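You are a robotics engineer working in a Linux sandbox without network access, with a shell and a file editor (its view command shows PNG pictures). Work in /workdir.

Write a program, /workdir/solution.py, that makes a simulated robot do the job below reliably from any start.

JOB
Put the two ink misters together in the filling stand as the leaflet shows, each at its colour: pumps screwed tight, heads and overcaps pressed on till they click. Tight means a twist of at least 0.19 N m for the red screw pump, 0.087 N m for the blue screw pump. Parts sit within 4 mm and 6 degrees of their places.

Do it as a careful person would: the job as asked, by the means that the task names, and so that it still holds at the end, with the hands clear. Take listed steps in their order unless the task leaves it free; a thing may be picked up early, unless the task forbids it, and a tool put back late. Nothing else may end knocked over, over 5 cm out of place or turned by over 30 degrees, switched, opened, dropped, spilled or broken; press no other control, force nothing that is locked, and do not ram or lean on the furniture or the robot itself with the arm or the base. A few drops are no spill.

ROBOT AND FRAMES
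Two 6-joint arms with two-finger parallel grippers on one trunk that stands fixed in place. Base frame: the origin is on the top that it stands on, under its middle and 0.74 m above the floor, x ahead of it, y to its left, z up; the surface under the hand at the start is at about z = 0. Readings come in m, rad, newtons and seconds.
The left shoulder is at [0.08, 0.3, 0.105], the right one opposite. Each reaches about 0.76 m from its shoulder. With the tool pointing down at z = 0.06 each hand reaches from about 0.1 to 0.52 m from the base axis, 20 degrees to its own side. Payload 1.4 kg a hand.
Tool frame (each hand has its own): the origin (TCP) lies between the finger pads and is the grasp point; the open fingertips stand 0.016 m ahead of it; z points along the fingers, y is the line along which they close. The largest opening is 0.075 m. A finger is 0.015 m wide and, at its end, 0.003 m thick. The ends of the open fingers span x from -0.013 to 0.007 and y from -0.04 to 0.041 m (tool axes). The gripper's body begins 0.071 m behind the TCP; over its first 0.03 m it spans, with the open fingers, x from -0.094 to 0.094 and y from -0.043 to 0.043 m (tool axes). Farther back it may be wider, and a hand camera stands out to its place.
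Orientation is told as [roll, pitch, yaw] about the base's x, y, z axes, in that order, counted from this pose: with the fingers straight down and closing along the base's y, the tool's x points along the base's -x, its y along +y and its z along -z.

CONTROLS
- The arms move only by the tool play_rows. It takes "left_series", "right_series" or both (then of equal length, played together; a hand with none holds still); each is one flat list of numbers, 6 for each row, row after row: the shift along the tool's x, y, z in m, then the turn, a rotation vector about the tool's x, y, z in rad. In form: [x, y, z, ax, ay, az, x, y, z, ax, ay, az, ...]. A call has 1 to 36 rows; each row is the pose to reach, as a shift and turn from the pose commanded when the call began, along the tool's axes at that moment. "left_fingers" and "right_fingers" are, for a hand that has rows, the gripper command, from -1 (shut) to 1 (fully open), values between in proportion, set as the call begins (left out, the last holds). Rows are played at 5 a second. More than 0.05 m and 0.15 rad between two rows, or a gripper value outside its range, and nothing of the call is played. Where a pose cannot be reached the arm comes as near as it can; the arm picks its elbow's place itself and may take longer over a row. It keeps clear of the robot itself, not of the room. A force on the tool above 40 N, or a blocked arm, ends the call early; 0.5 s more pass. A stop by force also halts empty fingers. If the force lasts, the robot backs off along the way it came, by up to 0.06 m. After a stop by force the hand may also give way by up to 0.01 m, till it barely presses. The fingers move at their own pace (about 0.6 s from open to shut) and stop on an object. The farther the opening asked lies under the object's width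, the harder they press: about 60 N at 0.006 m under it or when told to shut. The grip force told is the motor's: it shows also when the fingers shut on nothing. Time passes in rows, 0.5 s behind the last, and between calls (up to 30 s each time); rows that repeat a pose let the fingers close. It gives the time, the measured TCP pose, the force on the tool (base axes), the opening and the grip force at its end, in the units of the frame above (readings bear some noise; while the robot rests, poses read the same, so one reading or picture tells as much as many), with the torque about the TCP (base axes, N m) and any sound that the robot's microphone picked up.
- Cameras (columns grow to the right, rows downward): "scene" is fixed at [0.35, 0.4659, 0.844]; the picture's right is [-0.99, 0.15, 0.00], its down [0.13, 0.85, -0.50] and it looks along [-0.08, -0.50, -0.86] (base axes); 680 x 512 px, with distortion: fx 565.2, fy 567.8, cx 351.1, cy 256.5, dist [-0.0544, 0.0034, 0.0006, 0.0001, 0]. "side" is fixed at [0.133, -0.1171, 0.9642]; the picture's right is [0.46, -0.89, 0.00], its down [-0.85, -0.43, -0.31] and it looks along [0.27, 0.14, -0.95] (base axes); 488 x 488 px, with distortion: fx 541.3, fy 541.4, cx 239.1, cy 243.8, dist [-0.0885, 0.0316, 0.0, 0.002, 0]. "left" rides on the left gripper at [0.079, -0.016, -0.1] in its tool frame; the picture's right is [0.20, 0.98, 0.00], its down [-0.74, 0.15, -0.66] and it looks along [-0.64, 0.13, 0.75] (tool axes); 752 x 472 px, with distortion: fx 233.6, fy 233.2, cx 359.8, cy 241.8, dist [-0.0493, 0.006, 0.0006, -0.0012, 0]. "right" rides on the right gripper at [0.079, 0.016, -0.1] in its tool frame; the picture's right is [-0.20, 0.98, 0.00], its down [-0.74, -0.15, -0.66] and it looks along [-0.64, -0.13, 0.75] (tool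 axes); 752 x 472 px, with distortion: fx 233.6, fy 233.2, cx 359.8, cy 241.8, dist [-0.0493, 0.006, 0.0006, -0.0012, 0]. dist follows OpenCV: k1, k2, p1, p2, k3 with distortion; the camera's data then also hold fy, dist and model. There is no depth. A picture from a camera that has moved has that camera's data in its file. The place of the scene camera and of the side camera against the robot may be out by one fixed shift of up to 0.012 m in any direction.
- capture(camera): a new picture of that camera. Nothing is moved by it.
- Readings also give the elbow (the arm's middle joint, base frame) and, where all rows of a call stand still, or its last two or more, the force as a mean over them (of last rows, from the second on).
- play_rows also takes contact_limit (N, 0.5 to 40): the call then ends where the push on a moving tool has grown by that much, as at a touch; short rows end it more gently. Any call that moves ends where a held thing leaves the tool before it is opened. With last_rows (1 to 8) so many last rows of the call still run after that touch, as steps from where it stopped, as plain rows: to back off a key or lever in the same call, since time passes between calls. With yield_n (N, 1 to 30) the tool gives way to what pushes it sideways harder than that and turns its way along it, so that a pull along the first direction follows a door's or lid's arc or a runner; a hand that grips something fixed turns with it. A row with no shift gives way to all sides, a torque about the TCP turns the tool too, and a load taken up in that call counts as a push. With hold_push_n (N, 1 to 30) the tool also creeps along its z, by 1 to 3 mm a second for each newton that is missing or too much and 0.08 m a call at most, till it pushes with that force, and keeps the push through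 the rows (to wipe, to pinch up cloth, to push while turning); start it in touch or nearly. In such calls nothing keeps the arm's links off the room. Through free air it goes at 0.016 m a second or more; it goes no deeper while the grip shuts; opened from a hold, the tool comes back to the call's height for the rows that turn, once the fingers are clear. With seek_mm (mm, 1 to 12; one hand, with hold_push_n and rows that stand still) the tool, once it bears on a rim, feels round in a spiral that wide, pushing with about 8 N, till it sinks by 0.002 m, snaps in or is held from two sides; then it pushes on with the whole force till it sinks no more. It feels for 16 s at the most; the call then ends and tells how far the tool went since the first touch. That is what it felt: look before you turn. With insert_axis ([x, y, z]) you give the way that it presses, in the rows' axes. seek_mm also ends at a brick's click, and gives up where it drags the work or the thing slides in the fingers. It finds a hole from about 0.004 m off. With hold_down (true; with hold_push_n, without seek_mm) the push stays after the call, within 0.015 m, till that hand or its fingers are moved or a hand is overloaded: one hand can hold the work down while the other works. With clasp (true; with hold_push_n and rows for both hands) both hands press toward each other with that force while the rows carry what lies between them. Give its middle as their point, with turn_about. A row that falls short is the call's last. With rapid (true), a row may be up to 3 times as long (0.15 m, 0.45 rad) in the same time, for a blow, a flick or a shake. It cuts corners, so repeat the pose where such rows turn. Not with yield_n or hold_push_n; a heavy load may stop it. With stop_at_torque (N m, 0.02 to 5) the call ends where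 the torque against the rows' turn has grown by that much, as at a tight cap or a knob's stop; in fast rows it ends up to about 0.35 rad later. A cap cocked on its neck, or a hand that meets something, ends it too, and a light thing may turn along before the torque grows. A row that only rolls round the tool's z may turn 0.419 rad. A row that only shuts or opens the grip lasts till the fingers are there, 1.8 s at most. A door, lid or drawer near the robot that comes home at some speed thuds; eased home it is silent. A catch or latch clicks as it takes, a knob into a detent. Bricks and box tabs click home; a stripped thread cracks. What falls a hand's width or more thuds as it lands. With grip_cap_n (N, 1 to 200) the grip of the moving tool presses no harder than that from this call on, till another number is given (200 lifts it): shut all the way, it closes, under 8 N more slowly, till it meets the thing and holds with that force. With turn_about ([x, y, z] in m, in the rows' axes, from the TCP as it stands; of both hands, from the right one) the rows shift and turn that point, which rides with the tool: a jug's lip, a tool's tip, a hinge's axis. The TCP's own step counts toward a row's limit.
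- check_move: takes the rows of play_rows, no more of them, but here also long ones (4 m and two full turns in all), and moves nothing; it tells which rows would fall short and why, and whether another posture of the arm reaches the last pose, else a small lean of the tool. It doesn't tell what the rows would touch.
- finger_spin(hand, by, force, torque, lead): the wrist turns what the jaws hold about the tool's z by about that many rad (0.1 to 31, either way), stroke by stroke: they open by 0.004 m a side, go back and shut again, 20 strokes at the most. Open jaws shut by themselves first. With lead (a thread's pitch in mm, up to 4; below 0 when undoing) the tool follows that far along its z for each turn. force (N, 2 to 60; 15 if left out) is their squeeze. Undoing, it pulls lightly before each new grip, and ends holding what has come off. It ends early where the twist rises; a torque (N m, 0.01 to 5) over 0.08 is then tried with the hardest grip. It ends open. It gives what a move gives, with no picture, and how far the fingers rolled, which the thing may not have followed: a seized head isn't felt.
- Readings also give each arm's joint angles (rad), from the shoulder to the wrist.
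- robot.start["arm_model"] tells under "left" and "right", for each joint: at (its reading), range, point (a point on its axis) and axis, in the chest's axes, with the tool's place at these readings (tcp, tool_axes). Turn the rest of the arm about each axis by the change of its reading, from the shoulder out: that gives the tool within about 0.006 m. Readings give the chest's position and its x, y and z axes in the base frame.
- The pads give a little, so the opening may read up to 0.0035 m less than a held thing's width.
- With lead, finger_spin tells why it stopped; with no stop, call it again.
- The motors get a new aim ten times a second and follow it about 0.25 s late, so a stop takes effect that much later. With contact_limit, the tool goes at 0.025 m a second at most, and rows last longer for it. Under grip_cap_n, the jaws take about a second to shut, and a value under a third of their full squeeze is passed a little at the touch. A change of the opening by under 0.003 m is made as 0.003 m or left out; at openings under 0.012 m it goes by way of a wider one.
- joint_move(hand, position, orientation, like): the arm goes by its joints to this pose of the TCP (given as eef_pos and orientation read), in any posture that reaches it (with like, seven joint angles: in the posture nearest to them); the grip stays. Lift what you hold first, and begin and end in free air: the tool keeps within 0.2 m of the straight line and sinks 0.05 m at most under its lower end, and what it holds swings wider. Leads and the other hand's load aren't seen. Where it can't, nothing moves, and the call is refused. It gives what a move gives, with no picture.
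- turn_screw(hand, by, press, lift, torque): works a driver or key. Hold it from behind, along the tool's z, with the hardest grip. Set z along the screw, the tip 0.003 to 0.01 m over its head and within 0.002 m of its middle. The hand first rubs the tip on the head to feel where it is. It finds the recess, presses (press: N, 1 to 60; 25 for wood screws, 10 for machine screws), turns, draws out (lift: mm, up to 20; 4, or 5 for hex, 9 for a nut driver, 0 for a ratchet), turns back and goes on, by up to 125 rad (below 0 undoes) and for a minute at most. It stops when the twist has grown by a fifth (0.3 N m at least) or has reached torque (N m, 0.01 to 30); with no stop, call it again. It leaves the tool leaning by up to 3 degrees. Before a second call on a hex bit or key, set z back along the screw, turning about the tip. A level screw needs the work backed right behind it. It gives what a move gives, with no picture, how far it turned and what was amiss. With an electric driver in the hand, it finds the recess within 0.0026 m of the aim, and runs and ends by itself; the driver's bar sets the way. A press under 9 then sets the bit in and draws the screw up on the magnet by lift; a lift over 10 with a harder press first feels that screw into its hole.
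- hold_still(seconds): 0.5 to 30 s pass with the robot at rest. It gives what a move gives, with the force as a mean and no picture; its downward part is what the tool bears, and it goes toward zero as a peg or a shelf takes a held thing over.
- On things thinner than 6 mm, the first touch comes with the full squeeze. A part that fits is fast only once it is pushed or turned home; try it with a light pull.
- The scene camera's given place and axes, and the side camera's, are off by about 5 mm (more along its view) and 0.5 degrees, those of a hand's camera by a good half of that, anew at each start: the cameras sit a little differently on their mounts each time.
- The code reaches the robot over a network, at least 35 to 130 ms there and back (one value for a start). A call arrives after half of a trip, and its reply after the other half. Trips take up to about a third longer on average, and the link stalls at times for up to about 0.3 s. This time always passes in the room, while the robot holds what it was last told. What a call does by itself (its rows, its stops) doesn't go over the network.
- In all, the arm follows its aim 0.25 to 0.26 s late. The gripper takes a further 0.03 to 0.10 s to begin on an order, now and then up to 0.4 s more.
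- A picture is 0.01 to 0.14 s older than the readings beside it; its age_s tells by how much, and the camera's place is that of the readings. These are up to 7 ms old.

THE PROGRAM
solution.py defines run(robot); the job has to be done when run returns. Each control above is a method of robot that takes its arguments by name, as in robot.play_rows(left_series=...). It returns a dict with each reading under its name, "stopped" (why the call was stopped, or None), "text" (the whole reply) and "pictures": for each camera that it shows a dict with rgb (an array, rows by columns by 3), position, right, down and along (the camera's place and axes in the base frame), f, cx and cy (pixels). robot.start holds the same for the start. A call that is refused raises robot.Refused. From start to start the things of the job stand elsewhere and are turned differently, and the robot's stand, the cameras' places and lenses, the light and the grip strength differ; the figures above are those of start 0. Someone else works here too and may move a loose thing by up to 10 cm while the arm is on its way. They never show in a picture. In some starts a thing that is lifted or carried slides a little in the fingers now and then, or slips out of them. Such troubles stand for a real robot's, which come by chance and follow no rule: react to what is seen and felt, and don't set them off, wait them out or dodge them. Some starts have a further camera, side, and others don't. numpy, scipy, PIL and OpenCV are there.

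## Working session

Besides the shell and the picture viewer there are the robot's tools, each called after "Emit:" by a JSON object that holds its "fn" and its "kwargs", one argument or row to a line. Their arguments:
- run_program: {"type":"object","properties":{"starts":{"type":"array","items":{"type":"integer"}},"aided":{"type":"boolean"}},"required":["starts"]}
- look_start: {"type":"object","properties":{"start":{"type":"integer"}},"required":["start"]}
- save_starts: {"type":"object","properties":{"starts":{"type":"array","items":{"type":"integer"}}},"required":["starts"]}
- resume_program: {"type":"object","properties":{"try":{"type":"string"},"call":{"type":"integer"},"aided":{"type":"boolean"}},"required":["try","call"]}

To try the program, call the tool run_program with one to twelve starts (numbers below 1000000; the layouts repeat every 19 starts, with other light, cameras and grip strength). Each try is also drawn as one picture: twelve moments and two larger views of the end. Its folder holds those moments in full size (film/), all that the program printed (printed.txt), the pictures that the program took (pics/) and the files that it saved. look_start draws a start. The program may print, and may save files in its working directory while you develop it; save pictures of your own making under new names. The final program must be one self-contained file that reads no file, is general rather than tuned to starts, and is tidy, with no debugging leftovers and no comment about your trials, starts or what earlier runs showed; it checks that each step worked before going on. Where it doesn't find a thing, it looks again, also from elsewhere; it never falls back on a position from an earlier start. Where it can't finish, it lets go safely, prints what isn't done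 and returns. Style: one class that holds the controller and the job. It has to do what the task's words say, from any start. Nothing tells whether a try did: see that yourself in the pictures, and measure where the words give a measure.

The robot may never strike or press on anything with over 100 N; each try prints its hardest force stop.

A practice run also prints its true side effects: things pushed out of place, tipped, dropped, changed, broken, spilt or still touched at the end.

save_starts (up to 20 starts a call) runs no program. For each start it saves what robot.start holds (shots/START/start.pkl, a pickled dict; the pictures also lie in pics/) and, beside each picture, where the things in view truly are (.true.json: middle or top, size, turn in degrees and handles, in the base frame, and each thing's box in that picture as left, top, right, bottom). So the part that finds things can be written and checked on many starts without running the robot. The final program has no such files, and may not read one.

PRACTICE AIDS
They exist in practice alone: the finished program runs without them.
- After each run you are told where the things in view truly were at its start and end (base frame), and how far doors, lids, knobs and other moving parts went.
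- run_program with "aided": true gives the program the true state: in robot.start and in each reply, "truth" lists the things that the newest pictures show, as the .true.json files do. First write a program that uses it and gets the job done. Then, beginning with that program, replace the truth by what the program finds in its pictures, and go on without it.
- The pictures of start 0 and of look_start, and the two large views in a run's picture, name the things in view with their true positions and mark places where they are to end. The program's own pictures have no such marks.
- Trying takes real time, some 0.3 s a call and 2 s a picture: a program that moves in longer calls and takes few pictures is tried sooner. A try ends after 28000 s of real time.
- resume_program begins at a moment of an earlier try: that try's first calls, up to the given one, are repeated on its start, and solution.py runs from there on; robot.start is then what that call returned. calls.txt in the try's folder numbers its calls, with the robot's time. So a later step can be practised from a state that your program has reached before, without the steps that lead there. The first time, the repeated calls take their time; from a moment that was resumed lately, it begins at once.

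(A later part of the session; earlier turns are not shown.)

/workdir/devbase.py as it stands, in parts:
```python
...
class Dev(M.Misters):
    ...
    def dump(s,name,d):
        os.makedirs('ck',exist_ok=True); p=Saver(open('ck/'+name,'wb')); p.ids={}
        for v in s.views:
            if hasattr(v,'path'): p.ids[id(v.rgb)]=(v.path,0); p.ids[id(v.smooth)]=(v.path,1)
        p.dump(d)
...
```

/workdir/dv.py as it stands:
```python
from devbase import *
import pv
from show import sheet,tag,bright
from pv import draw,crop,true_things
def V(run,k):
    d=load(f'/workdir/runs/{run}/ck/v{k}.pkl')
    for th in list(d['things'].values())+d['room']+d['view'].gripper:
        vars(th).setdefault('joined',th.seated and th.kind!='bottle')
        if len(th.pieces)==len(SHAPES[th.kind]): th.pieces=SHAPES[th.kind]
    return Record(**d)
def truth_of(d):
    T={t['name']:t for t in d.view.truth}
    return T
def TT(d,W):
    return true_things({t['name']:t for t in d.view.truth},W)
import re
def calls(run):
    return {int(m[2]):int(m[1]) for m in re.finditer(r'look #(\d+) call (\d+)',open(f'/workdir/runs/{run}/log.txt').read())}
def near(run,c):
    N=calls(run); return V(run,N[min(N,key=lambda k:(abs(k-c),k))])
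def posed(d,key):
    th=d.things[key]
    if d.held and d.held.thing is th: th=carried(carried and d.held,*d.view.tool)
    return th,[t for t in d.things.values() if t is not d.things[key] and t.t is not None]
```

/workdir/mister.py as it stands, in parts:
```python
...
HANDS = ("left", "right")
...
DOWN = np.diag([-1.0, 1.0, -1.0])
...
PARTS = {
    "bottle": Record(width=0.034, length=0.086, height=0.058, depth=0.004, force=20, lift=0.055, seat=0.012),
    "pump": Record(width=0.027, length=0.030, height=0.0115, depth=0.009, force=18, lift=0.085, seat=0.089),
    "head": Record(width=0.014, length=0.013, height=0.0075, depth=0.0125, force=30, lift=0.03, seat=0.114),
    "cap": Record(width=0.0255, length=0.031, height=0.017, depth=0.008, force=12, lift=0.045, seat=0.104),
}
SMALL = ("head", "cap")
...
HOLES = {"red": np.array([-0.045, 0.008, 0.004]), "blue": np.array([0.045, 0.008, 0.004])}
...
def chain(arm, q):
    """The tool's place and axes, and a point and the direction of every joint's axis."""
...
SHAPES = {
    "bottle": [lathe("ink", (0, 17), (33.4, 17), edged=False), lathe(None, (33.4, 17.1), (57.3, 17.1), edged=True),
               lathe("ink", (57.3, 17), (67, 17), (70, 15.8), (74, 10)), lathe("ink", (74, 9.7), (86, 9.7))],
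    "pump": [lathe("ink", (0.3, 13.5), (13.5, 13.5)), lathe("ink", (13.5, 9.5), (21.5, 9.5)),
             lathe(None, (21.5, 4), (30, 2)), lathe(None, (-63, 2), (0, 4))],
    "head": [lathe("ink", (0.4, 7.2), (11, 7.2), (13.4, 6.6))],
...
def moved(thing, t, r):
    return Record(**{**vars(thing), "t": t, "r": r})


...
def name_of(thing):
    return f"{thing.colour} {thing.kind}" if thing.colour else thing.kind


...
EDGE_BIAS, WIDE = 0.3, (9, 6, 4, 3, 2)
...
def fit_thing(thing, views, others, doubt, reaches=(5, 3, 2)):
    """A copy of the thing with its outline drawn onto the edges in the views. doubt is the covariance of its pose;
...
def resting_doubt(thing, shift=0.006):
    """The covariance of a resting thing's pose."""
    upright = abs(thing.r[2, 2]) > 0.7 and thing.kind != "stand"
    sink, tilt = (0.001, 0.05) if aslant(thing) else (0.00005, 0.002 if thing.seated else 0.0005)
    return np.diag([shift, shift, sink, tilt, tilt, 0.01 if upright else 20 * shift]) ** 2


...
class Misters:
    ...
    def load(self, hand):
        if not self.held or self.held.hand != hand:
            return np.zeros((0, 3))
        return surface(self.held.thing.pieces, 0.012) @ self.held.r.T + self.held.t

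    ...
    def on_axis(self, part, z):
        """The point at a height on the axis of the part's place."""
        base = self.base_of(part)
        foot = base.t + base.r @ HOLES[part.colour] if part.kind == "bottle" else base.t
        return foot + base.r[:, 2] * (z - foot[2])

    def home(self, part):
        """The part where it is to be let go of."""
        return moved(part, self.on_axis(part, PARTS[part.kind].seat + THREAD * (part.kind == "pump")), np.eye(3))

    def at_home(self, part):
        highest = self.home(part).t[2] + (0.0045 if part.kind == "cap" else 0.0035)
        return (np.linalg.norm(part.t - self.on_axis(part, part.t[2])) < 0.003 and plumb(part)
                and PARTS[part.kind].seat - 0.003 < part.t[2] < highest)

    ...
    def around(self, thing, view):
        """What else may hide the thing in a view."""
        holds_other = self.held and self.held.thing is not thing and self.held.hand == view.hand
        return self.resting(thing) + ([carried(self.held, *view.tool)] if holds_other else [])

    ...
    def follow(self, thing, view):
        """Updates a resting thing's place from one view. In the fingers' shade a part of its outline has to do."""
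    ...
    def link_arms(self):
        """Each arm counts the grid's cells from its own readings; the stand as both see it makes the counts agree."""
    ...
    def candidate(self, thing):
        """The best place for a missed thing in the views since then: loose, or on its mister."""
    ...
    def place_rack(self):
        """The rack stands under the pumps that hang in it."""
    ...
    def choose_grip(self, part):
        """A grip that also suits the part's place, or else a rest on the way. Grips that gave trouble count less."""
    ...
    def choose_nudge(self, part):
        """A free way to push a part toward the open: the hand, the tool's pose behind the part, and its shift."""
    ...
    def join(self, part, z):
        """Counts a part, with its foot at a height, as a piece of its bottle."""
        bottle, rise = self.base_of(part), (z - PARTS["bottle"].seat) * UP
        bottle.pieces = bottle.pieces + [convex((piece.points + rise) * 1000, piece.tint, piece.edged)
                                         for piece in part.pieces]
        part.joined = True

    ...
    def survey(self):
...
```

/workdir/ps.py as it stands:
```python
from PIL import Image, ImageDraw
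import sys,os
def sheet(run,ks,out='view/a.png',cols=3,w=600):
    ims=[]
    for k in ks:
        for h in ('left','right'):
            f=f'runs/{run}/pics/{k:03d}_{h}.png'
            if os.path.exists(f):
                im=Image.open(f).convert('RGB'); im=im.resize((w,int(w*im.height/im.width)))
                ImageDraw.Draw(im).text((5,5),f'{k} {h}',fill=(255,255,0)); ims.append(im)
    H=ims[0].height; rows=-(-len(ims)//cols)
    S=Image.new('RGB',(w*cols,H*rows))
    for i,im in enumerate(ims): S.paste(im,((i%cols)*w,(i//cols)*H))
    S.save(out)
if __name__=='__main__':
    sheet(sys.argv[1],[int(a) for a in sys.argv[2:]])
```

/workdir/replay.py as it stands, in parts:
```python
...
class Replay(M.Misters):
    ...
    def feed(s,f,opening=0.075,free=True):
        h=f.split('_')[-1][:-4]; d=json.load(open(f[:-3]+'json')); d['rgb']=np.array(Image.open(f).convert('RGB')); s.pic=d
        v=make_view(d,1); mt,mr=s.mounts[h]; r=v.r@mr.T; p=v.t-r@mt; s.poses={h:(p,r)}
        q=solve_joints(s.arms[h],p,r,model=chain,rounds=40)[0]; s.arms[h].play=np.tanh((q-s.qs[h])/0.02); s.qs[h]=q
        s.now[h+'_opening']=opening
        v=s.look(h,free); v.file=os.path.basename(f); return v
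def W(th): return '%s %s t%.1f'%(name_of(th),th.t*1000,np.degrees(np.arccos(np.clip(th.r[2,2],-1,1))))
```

```bash
cd /workdir && cat src/40_seeing.py
```

```text
# ---------------------------------------------------------------- finding things by their outlines

TINTS = {"red": np.float32([0.55, -1, 0.45]), "blue": np.float32([0, -1, 1]), "wood": np.float32([0.35, 0.3, -0.65])}
# In pixels: how far inside its true outline a tint seems to end, and the reaches of a wide search for edges.
EDGE_BIAS, WIDE = 0.3, (9, 6, 4, 3, 2)


def tinge(rgb, tint):
    """How strongly colours show a tint; above 0.2 they are of it."""
    return rgb @ TINTS[tint] / (rgb.mean(-1) + 12)


def glancing(piece, points, eye):
    """Which points lie on the far rim of an end that is seen so flatly that it loses its tint in the shade."""
    sights, offsets = unit(eye - points), points - piece.centre
    ends = np.sign(offsets[:, 2]) * (np.abs(offsets[:, 2]) > np.ptp(piece.points[:, 2]) / 2 - 0.0013)
    return (0 < ends * sights[:, 2]) & (ends * sights[:, 2] < 0.55) & ((offsets * sights)[:, :2].sum(1) < -0.002)


def outline(view, thing, others):
    """Points on the thing's visible colour edges (in its own frame), with their tints and outward normals. A bottle
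    is known by its top; only from close behind its foot is it known by its lower body."""
    eye, found = (view.t - thing.t) @ thing.r, []
    behind = thing.kind == "bottle" and eye[2] < 0 and np.linalg.norm(eye) < 0.15
    shaded = behind or thing.kind != "bottle" and np.linalg.norm(middle_of(thing) - view.tool[0]) < 0.028
    for piece in thing.pieces:
        c = (piece.points - eye) @ thing.r.T @ view.r
        if piece.edged == behind or c[:, 2].min() < 0.015:
            continue
        flat = c[:, :2] / c[:, 2:] * view.lens[0, 0]
        ring = cv2.convexHull(flat.astype(np.float32), returnPoints=False)[:, 0]
        ring = np.r_[ring, ring[0]]
        sides = np.diff(flat[ring], axis=0)
        marks = np.r_[0, np.cumsum(np.linalg.norm(sides, axis=1))]
        if cv2.contourArea(flat[ring].astype(np.float32)) < 1.4 * marks[-1]:
            continue
        wanted = np.arange(0.5, marks[-1], max(2.0, marks[-1] / 60))
        points = np.stack([np.interp(wanted, marks, piece.points[ring, i]) for i in range(3)], 1)
        outward = unit(sides[np.searchsorted(marks, wanted) - 1])[:, ::-1] * [1, -1]
        kept = ~(shaded & glancing(piece, points, eye))
        found.append((points[kept], outward[kept], np.full(kept.sum(), id(piece))))
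    if not found:
        return None
    points, outward, pieces = map(np.concatenate, zip(*found))
    c = (points - eye) @ thing.r.T @ view.r
    pixels, pixel = to_pixels(view, c), np.c_[outward, 0 * c[:, 0]] * c[:, 2:] / view.lens[0, 0]
    good = ((pixels > 6) & (pixels < np.array(view.rgb.shape[1::-1]) - 7)).all(1) & (np.abs(c[:, 0]) < 2 * c[:, 2])
    if good.sum() < 6:
        return None
    inner, outer = (cast([thing] + others + view.gripper, view.t, unit(c + k * pixel) @ view.r.T) for k in (-1, 3))
    white = inner.tints == ""
    good &= (inner.pieces == pieces) & (outer.depths > np.linalg.norm(c, axis=1) - 0.012)
    good &= np.where(white, outer.tints == thing.colour, outer.tints != inner.tints)
    normals = unit(to_pixels(view, c + pixel[:, [1, 0, 2]] * [1, -1, 0]) - pixels)[:, ::-1] * [-1, 1]
    normals[white] *= -1
    tints = np.where(white, outer.tints, inner.tints)
    return Record(view=view, points=points[good], normals=normals[good], tints=tints[good]) if good.sum() >= 6 else None


def find_edges(edge, pixels, reach):
    """How far along each normal (pixels) the tint ends; NaN where it doesn't."""
    offsets = np.arange(-reach - 2.5, reach + 2.6, 0.5)
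    rgb = sample(edge.view.smooth, pixels[:, None] + edge.normals[:, None] * offsets[:, None]).astype(np.float32)
    signal = np.einsum("nkc,nc->nk", rgb, np.array([TINTS[tint] for tint in edge.tints]))
    share = signal / (rgb.mean(-1) + 12)
    drop = signal[:, 3:-7] + signal[:, 4:-6] - signal[:, 6:-4] - signal[:, 7:-3]
    crossing = (share[:, 1:-9] > 0.2) & (share[:, 9:-1] < 0.55 * share[:, 1:-9])
    k = (drop * crossing / (1 + (offsets[5:-5] / reach) ** 2)).argmax(1)
    near = np.clip(k[:, None] + np.arange(-3, 4), 0, drop.shape[1] - 1)
    weights = np.take_along_axis(drop, near, 1)
    weights = np.maximum(weights - 0.5 * weights.max(1, keepdims=True), 1e-9)
    return np.where(crossing.any(1), (offsets[5:-5][near] * weights).sum(1) / weights.sum(1) + EDGE_BIAS, np.nan)


def fit_thing(thing, views, others, doubt, reaches=(5, 3, 2)):
    """A copy of the thing with its outline drawn onto the edges in the views. doubt is the covariance of its pose;
    the copy's support is the share of the expected edges that were found."""
    fit, stiffness, misses = Record(**vars(thing)), np.linalg.inv(doubt), []
    for k, reach in enumerate(reaches):
        if k % 2 == 0:
            edges = [edge for edge in (outline(view, fit, others) for view in views) if edge]
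        for edge in edges:
            pixels = project(edge.view, edge.points @ fit.r.T + fit.t)
            edge.target = (pixels * edge.normals).sum(1) + find_edges(edge, pixels, reach)
        for _ in range(2):
            information, pull = stiffness.copy(), -stiffness @ np.r_[fit.t - thing.t, turn_of(fit.r @ thing.r.T)]
            misses = []
            for edge in edges:
                view, lever = edge.view, edge.points @ fit.r.T
                along = (project(view, lever + fit.t + 1e-5 * np.eye(4, 3)[:, None]) * edge.normals).sum(-1)
                slope, miss = (along[:3] - along[3]).T / 1e-5, np.nan_to_num(edge.target - along[3], nan=99)
                j = np.c_[slope, np.cross(lever, slope), edge.normals, np.ones(len(miss))]
                weights = (1 + (1.5 * miss / reach) ** 2) ** -2
                h, g = j.T @ (j * weights[:, None]), j.T @ (weights * miss)
                own = np.linalg.inv(h[6:, 6:] + np.diag([view.slack ** -2 if views[1:] else 10.0] * 2 + [10.0]))
                information += h[:6, :6] - h[:6, 6:] @ own @ h[6:, :6]
                pull += g[:6] - h[:6, 6:] @ own @ g[6:]
                misses += list(miss - j[:, 6:] @ own @ g[6:] / 2)
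            step = np.linalg.solve(information, pull)
            fit.t, fit.r = fit.t + step[:3], turn(step[3:]) @ fit.r
    fit.expected, fit.sightings = len(misses), len(edges)
    fit.support = np.exp(-np.square(misses) / 2).sum() / (len(misses) + 4)
    return fit


def resting_doubt(thing, shift=0.006):
    """The covariance of a resting thing's pose."""
    upright = abs(thing.r[2, 2]) > 0.7 and thing.kind != "stand"
    sink, tilt = (0.001, 0.05) if aslant(thing) else (0.00005, 0.002 if thing.seated else 0.0005)
    return np.diag([shift, shift, sink, tilt, tilt, 0.01 if upright else 20 * shift]) ** 2


def pivoted(doubt, lever):
    """A pose's covariance, from that of a point that lies by lever away from its origin."""
    shift = np.eye(6)
    shift[:3, 3:] = np.cross(np.eye(3), lever)
    return shift @ doubt @ shift.T


def wedging_doubt():
    """The covariance of a bottle's pose that may have tipped in its hole."""
    return pivoted(np.diag([0.001, 0.001, 0.002, 0.08, 0.08, 0.01]) ** 2, 0.015 * UP)


def favoured(fit, freer):
    """The freer of two fits only if the views clearly favour it."""
    return freer if freer.support > fit.support + 0.1 else fit


def blobs(views, tint, known):
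    """The patches of a tint that the known things don't explain, as (eye, directions, angular radii) of each view."""
    found = []
    for view in views:
        mask = tinge(view.smooth.astype(np.float32), tint) > 0.2
        explained = np.zeros_like(mask)
        explained[mask] = cast(known + view.gripper, view.t, rays(view, np.argwhere(mask)[:, ::-1])).tints == tint
        _, _, stats, centres = cv2.connectedComponentsWithStats((mask & ~grow(explained, 2)).astype(np.uint8))
        big = np.flatnonzero(stats[1:, 4] >= 12) + 1
        directions = rays(view, centres[big])
        sizes = np.sqrt(stats[big, 4] / np.pi * (directions @ view.r[:, 2]) ** 3) / view.lens[0, 0]
        found += [(view.t, directions, sizes)] * bool(len(big))
    return found


def guesses(thing, views, known):
    """The resting poses of the thing that most views agree on."""
    pieces = [piece for piece in thing.pieces if piece.tint in ("ink", "red", "blue")]
    seen = {tint: blobs(views, tint, known) for tint in {tint_of(thing, piece) for piece in pieces}}
    level = [other for other in known if other.kind != "leaflet"]
    for tilt, height, turns in RESTS[thing.kind]:
        hangs = thing.kind == "pump" and not tilt
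        floors = [RACK_Z] if hangs else [MAT_Z] if thing.kind == "stand" else [0, MAT_Z, 0.014, STAND_Z, RACK_Z]
        ts, rs, feet = [np.zeros((0, 3))], [], []
        spins = about(2, np.arange(turns) * 2 * np.pi / turns)
        for r, piece, floor in product(spins @ about(1, tilt), pieces[:2], floors):
            for eye, directions, _ in seen[tint_of(thing, piece)]:
                rise = floor + height + r[2] @ piece.centre - eye[2]
                ts.append(eye + directions * rise / np.minimum(directions[:, 2:], -1e-3) - r @ piece.centre)
                rs += [r] * len(directions)
                feet += [MAT_Z if hangs else floor] * len(directions)
        ts, rs = np.concatenate(ts), np.reshape(rs, (-1, 3, 3))
        middles = ts + rs @ pieces[0].centre
        good = clearance(level, np.c_[middles[:, :2], np.array(feet) - 0.001], 0.001) < 0
        good &= (clearance(known, middles, 0.001) > 0) & (np.abs(middles[:, :2] - [0.35, 0]) < [0.3, 0.62]).all(1)
        ts, rs = ts[good], rs[good]
        votes = np.zeros(len(ts))
        for piece in pieces:
            for eye, directions, sizes in seen[tint_of(thing, piece)]:
                ways = ts + rs @ piece.centre - eye
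                far = np.linalg.norm(ways, axis=1, keepdims=True)
                aside = (far ** 2 - (ways @ directions.T) ** 2) / (0.002 + 0.4 * piece.girth) ** 2
                votes += np.exp(-aside - (np.log(sizes * far / piece.girth + 0.1) / 0.45) ** 2).max(1)
        for _ in range(5 if turns == 1 else 12):
            if not len(votes) or votes.max() < 0.02:
                break
            k = votes.argmax()
            votes[(np.linalg.norm(ts - ts[k], axis=1) < 0.008) & (np.abs(rs - rs[k]).max((1, 2)) < 0.2)] = 0
            yield make_thing(thing.kind, thing.colour, ts[k], rs[k])


def best_views(thing, views, others, count):
    edges = [edge for edge in (outline(view, thing, others) for view in views) if edge]
    edges.sort(key=lambda edge: -len(edge.points) / np.linalg.norm(edge.view.t - thing.t) / edge.view.slack)
    return [edge.view for edge in edges[:count]]


def leaning(fit, views, known):
    """A part fitted anew, free to lean and to rise."""
    if fit.kind == "stand" or fit.sightings < 2:
        return fit
    doubt = pivoted(np.diag([0.004] * 3 + [0.2] * 3) ** 2, middle_of(fit) - fit.t)
    return fit_thing(fit, best_views(fit, views, known, 8), known, doubt, (8, 6, 5, 4, 3, 2))


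def search(thing, views, known):
    """Fits of the thing at the resting poses whose outlines the views show best."""
    fits = [fit_thing(guess, best_views(guess, views, known, 5), known, resting_doubt(guess), (8, 6, 4, 3))
            for guess in guesses(thing, views, known)]
    return [fit_thing(fit, best_views(fit, views, known, 8), known, resting_doubt(fit))
            for fit in fits if fit.support > 0.25]


def best_fit(fits):
    return max(fits, key=lambda fit: fit.support, default=None)


def find_board(views):
    """The middle of the grey board."""
    xs, ys = np.arange(0, 0.7, 0.004), np.arange(-0.75, 0.75, 0.004)
    cells = np.stack(np.broadcast_arrays(xs[:, None], ys, MAT_Z), -1)
    votes, counts = np.zeros(cells.shape[:2]), np.full(cells.shape[:2], 0.5)
    for view in views:
        pixels = project(view, cells)
        rgb = sample(view.smooth, pixels).astype(np.float32)
        seen = (rgb.max(-1) > 0) & (pixels[..., 1] < view.lens[1, 2]) & ((cells - view.t) @ view.r[:, 2] > 0.05)
        votes += seen * np.where(tinge(rgb, "wood") > 0.1, -1, 1)
        counts += seen
    cover = cv2.boxFilter(votes / counts, -1, (211, 85), borderType=cv2.BORDER_CONSTANT)
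    i, j = np.unravel_index(cover.argmax(), cover.shape)
    return np.array([xs[i], ys[j], 0])


def hollowness(thing, views, others):
    """Evidence (-2 to 2) that the foot of a cap or head is its open end: in its weakest colour, a hollow is much darker
    than the rim round it."""
    part, (inside, rim, limit), evidence = PARTS[thing.kind], HOLLOWS[thing.kind], 0.0
    face = (about(2, np.arange(16) * np.pi / 8)[:, 0] * np.r_[inside, rim][:, None, None] * part.width).reshape(-1, 3)
    for sign, height in ((1, 0), (-1, part.length)):
        points, votes, weights = (face + height * UP) @ thing.r.T + thing.t, 0.0, 0.0
        for view in views:
            far, facing = np.linalg.norm(points - view.t, axis=1), sign * unit(points[0] - view.t) @ thing.r[:, 2]
            size, rgb = facing * part.width / far[0] * view.lens[0, 0], sample(view.smooth, project(view, points))
            if (facing > 0.4 and size > 9 and rgb.max(1).min() > 0
                    and (cast(others + view.gripper, view.t, unit(points - view.t)).depths > far).all()):
                weakest, weight = rgb.min(1) + 2.0, min(size / (0.4 * part.width * 1000 + 5), 1.5) ** 2
                ratio = np.percentile(weakest[:-16], 12) / np.median(weakest[-16:])
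                votes, weights = votes + weight * np.clip(np.log(limit / ratio) / 0.5, -1, 1), weights + weight
        evidence += sign * votes / max(weights, 1)
    return evidence
```

```bash
cd /workdir && cat > /tmp/x.py <<'E'
from replay import *
s=Replay('087_start71',71)
F={os.path.basename(f)[:3]:f for f in s.files}
ks=sorted(F)
for k in ks[:16]: s.feed(F[k])
print('link1',s.link_arms())
s.views=[]
for k in ks[16:32]:
    v=s.feed(F[k]); print(v.file,v.slack,v.t*1000)
print('link2',s.link_arms())
print('errors R',s.arms['right'].errors[:6]*1000,'L',s.arms['left'].errors[:6]*1000)
for key,th in list(s.things.items()):
    fit=s.candidate(th)
    print(key,W(fit) if fit else None, fit and (round(fit.support,2),fit.sightings, round(np.degrees(np.arctan2(fit.r[1,0],fit.r[0,0]))), np.round(fit.r[:,2],2)))
    if fit and fit.support>0.64:
        th.t,th.r,th.since,th.missed=fit.t,fit.r,th.missed,None
        th.facing=th.kind not in SMALL
        if th.kind=='pump': s.place_rack()
print(W(s.things[('rack',None)]), np.degrees(np.arctan2(s.things[('rack',None)].r[1,0],s.things[('rack',None)].r[0,0])))
del s.robot; del s.pic
pickle.dump(vars(s),open('/tmp/r71.pkl','wb'))
E
time sh py /tmp/x.py
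```

```text
link1 False
050_left.png 0.5 [199.97 261.52 260.52]
053_left.png 0.5 [239.42 198.61 270.63]
055_left.png 0.5 [129.55 242.29 261.08]
058_left.png 0.5 [140.85 115.82 263.79]
060_left.png 0.5 [196.75 196.94 252.17]
062_left.png 0.5 [288.17 255.33 248.64]
065_left.png 0.5 [253.52 298.38 243.9 ]
067_left.png 0.5 [177.23 322.59 257.83]
071_right.png 0.5 [ 202.16 -252.24  258.59]
074_right.png 0.5 [ 248.57 -197.37  270.21]
076_right.png 0.5 [ 128.23 -232.82  259.27]
079_right.png 2.0 [ 144.66 -107.56  260.34]
081_right.png 0.5 [ 189.56 -188.24  251.01]
084_right.png 0.5 [ 277.5  -248.97  245.42]
086_right.png 0.5 [ 251.01 -289.17  244.55]
088_right.png 0.5 [ 175.42 -314.85  256.88]
link2 True
errors R [  6.88 -12.39  -3.27   1.3  -15.25  -3.62] L [ 9.1  -9.45 -1.75  0.76 -8.    5.69]
('stand', None) stand [247.32  10.13   7.98] t0.0 (np.float64(0.92), 8, 88, array([-0., -0.,  1.]))
('bottle', 'red') red bottle [247.94 252.1    8.03] t0.0 (np.float64(0.83), 8, 0, array([0., 0., 1.]))
('bottle', 'blue') blue bottle [427.9  193.05   8.02] t0.0 (np.float64(0.94), 8, 0, array([ 0., -0.,  1.]))
('pump', 'red') red pump [ 380.54 -233.05   82.01] t0.0 (np.float64(0.86), 8, 0, array([ 0., -0.,  1.]))
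('pump', 'blue') blue pump [ 380.26 -166.72   82.01] t0.0 (np.float64(0.88), 8, 0, array([ 0., -0.,  1.]))
('head', 'red') red head [ 249.17 -137.63    8.  ] t0.0 (np.float64(0.95), 8, 0, array([0., 0., 1.]))
('head', 'blue') blue head [314.4  196.78   8.  ] t0.0 (np.float64(0.91), 8, 0, array([-0.,  0.,  1.]))
('cap', 'red') red cap [293.71 256.4   21.  ] t90.0 (np.float64(0.96), 8, -8, array([ 1.  , -0.07,  0.  ]))
('cap', 'blue') blue cap [411.74 -87.11  21.01] t90.0 (np.float64(0.93), 8, -176, array([-1.  ,  0.09,  0.  ]))
rack [ 380.4  -199.88    8.  ] t0.0 90.23834654667706
real	0m27.942s
user	0m28.194s
sys	0m0.295s
```

```bash
cd /workdir && cat > /tmp/x.py <<'E'
from replay import *
s=Replay('087_start71',71)
vars(s).update(pickle.load(open('/tmp/r71.pkl','rb')))
for th in s.things.values(): th.pieces=SHAPES[th.kind]
F={os.path.basename(f)[:3]:f for f in s.files}
ks=sorted(F)
T=s.things
for c in HOLES:
    b=T[('bottle',c)]; b.t=s.home(b).t; b.seated=True
rp=T[('pump','red')]; rb=T[('bottle','red')]
print(W(rb))
rp0=rp.t.copy()
for k in ks[32:]:
    if int(k)>190: break
    op=0.075
    v=s.feed(F[k],op,free=False) if int(k)<170 else s.feed(F[k],0.027 if int(k)<189 else 0.046,free=int(k)==190)
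    if int(k)>160:
        rp.t=s.home(rp).t if int(k)==190 else None
        others=s.around(rb,v)
        f=fit_thing(rb,[v],others,resting_doubt(rb,0.001))
        print(v.file,v.slack,np.round(v.tool[0]*1000),W(f),round(f.support,2),f.expected,[name_of(t) for t in T.values() if t.missed])
rp.t=s.home(rp).t
try:
    s.follow(rb,v); print('follow ok',W(rb))
except Exception as e: print(e)
posed = moved(rp, s.on_axis(rp, rp.t[2]), np.eye(3))
doubt = np.diag([0.0003, 0.0003, 0.004, 0.01, 0.01, 0.01]) ** 2
fit = fit_thing(posed, [v], s.around(rp, v), doubt, WIDE); print(W(fit),fit.support,fit.expected,s.at_home(fit))
del s.robot; del s.pic
pickle.dump(vars(s),open('/tmp/r71b.pkl','wb'))
E
time sh py /tmp/x.py; python3 ps.py 087_start71 171 179 187 190 192 196
```

```text
red bottle [237.94 -34.6   12.  ] t0.0
163_right.png 0.5 [ 378. -234.  135.] red bottle [237.94 -34.6   12.  ] t0.0 0.0 0 ['blue cap']
165_right.png 0.5 [ 380. -235.  102.] red bottle [237.94 -34.6   12.  ] t0.0 0.0 0 ['blue cap']
167_right.png 0.5 [ 380. -235.  100.] red bottle [237.94 -34.6   12.  ] t0.0 0.0 0 ['blue cap']
171_right.png 0.5 [239. -36. 196.] red bottle [237.3  -34.04  12.  ] t0.0 0.81 68 ['blue cap']
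176_right.png 2.0 [237. -37. 186.] red bottle [238.8  -34.26  12.  ] t0.0 0.73 71 ['blue cap']
178_right.png 0.5 [238. -33. 171.] red bottle [237.27 -33.72  12.  ] t0.0 0.74 72 ['blue cap']
179_right.png 0.5 [238. -33. 170.] red bottle [237.16 -34.16  12.  ] t0.0 0.74 72 ['blue cap']
182_right.png 2.0 [237. -36. 124.] red bottle [238.16 -34.04  12.  ] t0.0 0.66 85 ['blue cap']
187_right.png 2.0 [238. -36. 116.] red bottle [239.22 -33.31  12.01] t0.1 0.51 87 ['blue cap']
190_right.png 2.0 [239. -36. 199.] red bottle [239.27 -33.11  12.  ] t0.0 0.22 41 ['blue cap']
the red bottle isn't seen where it was
red pump [237.95 -34.59  95.  ] t0.0 0.0 42 True
real	0m2.444s
user	0m2.406s
sys	0m0.290s
```

View /workdir/view/a.png

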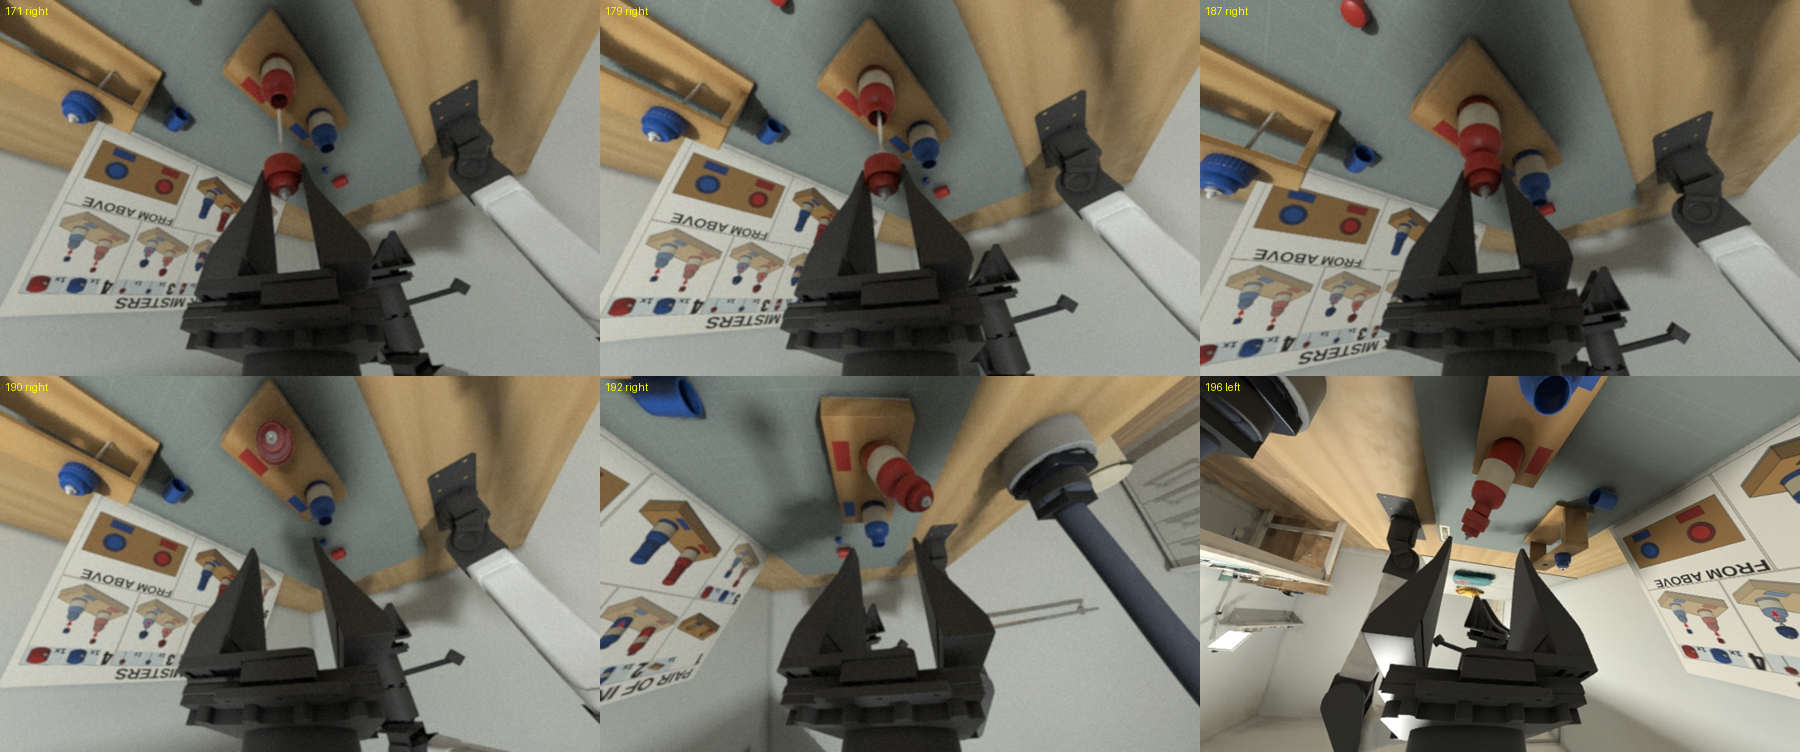

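```bash
cd /workdir && cat src/45_planning.py; cat > /tmp/x.py <<'E'
from replay import *
s=Replay('087_start71',71)
vars(s).update(pickle.load(open('/tmp/r71b.pkl','rb')))
for th in s.things.values(): th.pieces=SHAPES[th.kind]; th.missed=None
T=s.things
for kind in ('pump','head','cap'):
    for c in HOLES:
        if (kind,c)==('cap','blue'): continue
        p=T[(kind,c)]; p.t=s.on_axis(p,PARTS[kind].seat); p.r=np.eye(3); p.seated=True; s.join(p,PARTS[kind].seat)
s.poses={h:chain(s.arms[h],s.arms[h].survey[-1])[:2] for h in HANDS}; s.qs={h:s.arms[h].survey[-1] for h in HANDS}
s.now['left_opening']=s.now['right_opening']=0.046
s.read_pose=lambda h:s.poses[h]
cap=T[('cap','blue')]
for flip in (0,1):
    if flip: cap.t, cap.r = cap.t + cap.r[:, 2] * 0.031, cap.r @ DOWN
    print(W(cap),cap.r[:,2])
    g=s.choose_grip(cap); print(g and (g.hand,g.style,g.merit))
    try: print(s.choose_nudge(cap))
    except Exception as e: print(e)
E
time sh py /tmp/x.py; python3 ps.py 087_start71 826 828 830 833 835 838 840 843 846
```

```text
# ---------------------------------------------------------------- grips and free space

def surface(pieces, spacing):
    """Points spread over the pieces' corners, edges and faces."""
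    clouds = []
    for piece in pieces:
        n = int(2 * piece.radius / spacing) + 1
        weights = np.array(sorted(((i, j, n - i - j) for i in range(n + 1) for j in range(n + 1 - i)), key=min)) / n
        points = np.einsum("wk,tkc->wtc", weights, piece.points[ConvexHull(piece.points).simplices]).reshape(-1, 3)
        clouds += [piece.points, points[np.unique(np.round(points / spacing), axis=0, return_index=True)[1]]]
    return np.vstack(clouds)


FINGER_CLOUD = np.vstack([surface(SHAPES["finger"][:1], 0.006), surface(SHAPES["finger"][1:], 0.02)])
HAND_CLOUD = surface(SHAPES["hand"], 0.022)
SPINS = about(2, np.radians(np.arange(0, 360, 10)))
FINGERTIP, CORNER = np.array([0.004, 0.0, 0.016]), np.array([0.007, 0.0, 0.016])


def margins(arm, q, opening, things, load):
    """The free space (m) round an arm in each posture, less an allowance that grows away from the fingertips."""
    p, r, joints, _ = true_chain(arm, q)
    finger = FINGER_CLOUD + np.reshape(opening, (-1, 1, 1)) * [0, 0.5, 0] + np.zeros((len(q), 1, 1))
    rest = np.vstack([HAND_CLOUD, load]) + np.zeros((len(q), 1, 1))
    cloud = np.concatenate([rest, finger, finger * [1, -1, 1]], 1)
    points = cloud @ inverse(r) + p[:, None]
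    gaps = clearance(things, points + 0.0025 * UP) - 0.04 * np.linalg.norm((cloud - FINGERTIP)[..., ::2], axis=-1)
    forearm = joints[:, 2:3] + (joints[:, 3:4] - joints[:, 2:3]) * np.linspace(0.2, 1, 7)[:, None]
    links = clearance(things, np.concatenate([forearm, joints[:, 4:]], 1), 0.08) - 0.045
    upper, body = joints[:, 2:3] - joints[:, 1:2], points[:, :len(HAND_CLOUD)] - joints[:, 1:2]
    nearest = np.clip((body * upper).sum(-1, keepdims=True) / (upper ** 2).sum(-1, keepdims=True), 0, 1) * upper
    return np.concatenate([gaps, links, np.linalg.norm(body - nearest, axis=-1) - 0.045], 1).min(1)


def rate(arm, p, r, opening, lift, things, load=np.zeros((0, 3)), wanted=True):
    """Joint angles for tool poses, and their worth (about 1 at best, below 0.25 useless): room in the joints and
    round the hand, on the way down from lift above."""
    shape = r.shape[:-2]
    p, r = np.broadcast_to(p, shape + (3,)).reshape(-1, 3), r.reshape(-1, 3, 3)
    opening = np.broadcast_to(opening, shape).ravel()
    q, room, space = np.zeros((2, len(p), 6)), np.full(len(p), -1.0), np.full(len(p), 0.03)
    k = np.flatnonzero(np.ravel(wanted) & (r[:, 2, 2] < -0.12) & (np.linalg.norm(p - arm.points[1], axis=1) < 0.75))
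    if len(k):
        q[:, k], rooms = solve_joints(arm, p[k] + np.array([0, lift])[:, None, None] * UP, r[k])
        room[k] = np.where(np.abs(q[0, k] - q[1, k]).max(1) < 1, rooms.min(0), -1)
    for part in (0, 0.25, 0.6, 1) if lift else (0,):
        k = np.flatnonzero((room > 0.05) & (space > 0.002))
        if len(k):
            between = q[0, k] + (q[1, k] - q[0, k]) * part
            space[k] = np.minimum(space[k], margins(arm, between, opening[k], things, load))
    worth = np.minimum(np.minimum(space / 0.008, room / 0.2), 1)
    worth = np.where(worth > 0.25, worth + 0.1 * np.minimum(space / 0.02, 1) + 0.1 * np.minimum(room / 0.6, 1), 0)
    return q[0].reshape(shape + (6,)), worth.reshape(shape)


def grip_styles(kind):
    """Tool poses on a part, in its frame: from the side at every pitch, and for the small parts also by their two ends
    and off the middle of the pads."""
    part = PARTS[kind]
    small = kind in SMALL
    pitches = np.radians(np.arange(-170, 181, 10))
    r = np.concatenate([hand_pose(0 * pitches, pitches), about(0, [-np.pi / 2, np.pi / 2][:2 * small]) @ DOWN])
    by_ends = np.arange(len(r)) >= len(pitches)
    p = np.where(by_ends, part.length / 2, part.height)[:, None] * UP - r[..., 2] * part.depth
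    awkward = np.r_[0.2 * np.abs(pitches - 0.3), [0.2] * 2 * small]
    shifts = (0, -0.003, 0.003) if kind == "head" else (0,)
    return Record(p=np.vstack([p + shift * r[..., 0] for shift in shifts]), r=np.vstack([r] * len(shifts)),
                  width=np.tile(np.where(by_ends, part.length, part.width), len(shifts)),
                  awkward=np.concatenate([awkward + 100 * abs(shift) for shift in shifts]))


def rate_grips(arm, thing, styles, things, limit):
    """For each style of grip, its best turn about the part's axis: worth (up to limit), tool pose and opening."""
    frames = thing.r @ SPINS
    p, r = thing.t + apply(frames, styles.p[:, None]), frames @ styles.r[:, None]
    rows, skew = np.arange(len(p)), np.abs(r[..., 2, 1])
    best = Record(worth=np.zeros(len(p)), p=p[:, 0], r=r[:, 0], opening=styles.width)
    for gap, share in ((0.008, 1.2), (0.004, 0.66)):
        opening, most = styles.width + 2 * gap, np.minimum(limit, share)
        worth = rate(arm, p, r, opening[:, None], PARTS[thing.kind].lift, things,
                     wanted=(skew < 0.37) & (best.worth < most)[:, None])[1] * (1 - 0.5 * skew)
        k = worth.argmax(1)
        found = Record(worth=np.minimum(worth[rows, k], most), p=p[rows, k], r=r[rows, k], opening=opening)
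        better = found.worth > best.worth
        for key, values in vars(found).items():
            values[~better] = vars(best)[key][~better]
        best = found
    return best


def raised(arm, q, z):
    """A posture with the tool lifted to z, leaning outward as far as the wrist needs it."""
    p, r = true_chain(arm, q)[:2]
    if p[2] >= z:
        return q
    outward = unit((p - arm.points[0]) * [1, 1, 0])
    leans = turn(np.cross(outward, UP) * np.arange(0, 1.01, 0.1)[:, None])
    postures, room = solve_joints(arm, np.r_[p[:2], z], leans @ r, np.tile(q, (len(leans), 1)))
    return postures[(room > 0.04).argmax()] if (room > 0.04).any() else None


def spaced(arm, stations, step):
    """Postures along a way through joint stations, the tool at most step (m) and a matching turn apart."""
    blend = np.linspace(0, 1, 11)[1:, None]
    dense = np.vstack([stations[0]] + [a + (b - a) * blend for a, b in zip(stations, stations[1:])])
    p, r = chain(arm, dense)[:2]
    lengths = np.maximum(np.linalg.norm(np.diff(p, axis=0), axis=1) / step,
                         np.linalg.norm(turn_of(r[1:] @ inverse(r[:-1])), axis=1) / min(0.12, 6 * step))
    marks = np.r_[0, np.cumsum(lengths + 1e-9)]
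    wanted = np.linspace(0, marks[-1], int(marks[-1]) + 2)[1:]
    return np.stack([np.interp(wanted, marks, dense[:, i]) for i in range(6)], 1)


def route(arm, start, goal, opening, things, load):
    """Joint stations of a free way, up, across and down, or None."""
    ends = true_chain(arm, np.array([start, goal]))[0]
    at_ends = np.minimum(margins(arm, np.array([start, goal]), opening, things, load), 0.018)
    best, best_spare = None, -0.012
    for detour, z in product((False, True), (0.14, 0.17, 0.2, 0.23, 0.26, 0.3)):
        tops = [raised(arm, q, z) for q in (start, goal)]
        if any(q is None for q in tops):
            continue
        middle = [(tops[0] + tops[1]) / 2 + [0, -0.25, 0, 0, 0, 0]] * detour
        stations = np.array([start, tops[0], *middle, tops[1], goal])
        way = spaced(arm, stations, 0.012)
        away = np.linalg.norm(true_chain(arm, way)[0][:, None] - ends, axis=-1)
        needed = np.minimum((at_ends + 0.1 * away).min(1), 0.018) - 0.002
        spare = (margins(arm, way, opening, things, load) - needed).min()
        if spare > best_spare and ((way > arm.limits[:, 0]) & (way < arm.limits[:, 1])).all():
            best, best_spare = stations, spare
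        if best_spare >= 0:
            break
    return best


blue cap [411.74 -87.11  21.01] t90.0 [-1.    0.09  0.  ]
('right', np.int64(37), np.float64(0.41587470677693916))
('right', array([ 0.42, -0.11,  0.03]), array([[-0.5 , -0.87,  0.  ],
       [-0.86,  0.49,  0.15],
       [-0.13,  0.07, -0.99]]), array([-0.04,  0.04,  0.  ]))
blue cap [380.86 -84.37  21.01] t90.0 [ 1.   -0.09 -0.  ]
('right', np.int64(36), np.float64(0.29599981743302906))
('right', array([ 0.41, -0.11,  0.03]), array([[-0.86, -0.49,  0.11],
       [-0.5 ,  0.86, -0.11],
       [-0.04, -0.14, -0.99]]), array([-0.03,  0.04,  0.  ]))
real	0m14.403s
user	0m17.928s
sys	0m0.191s
```

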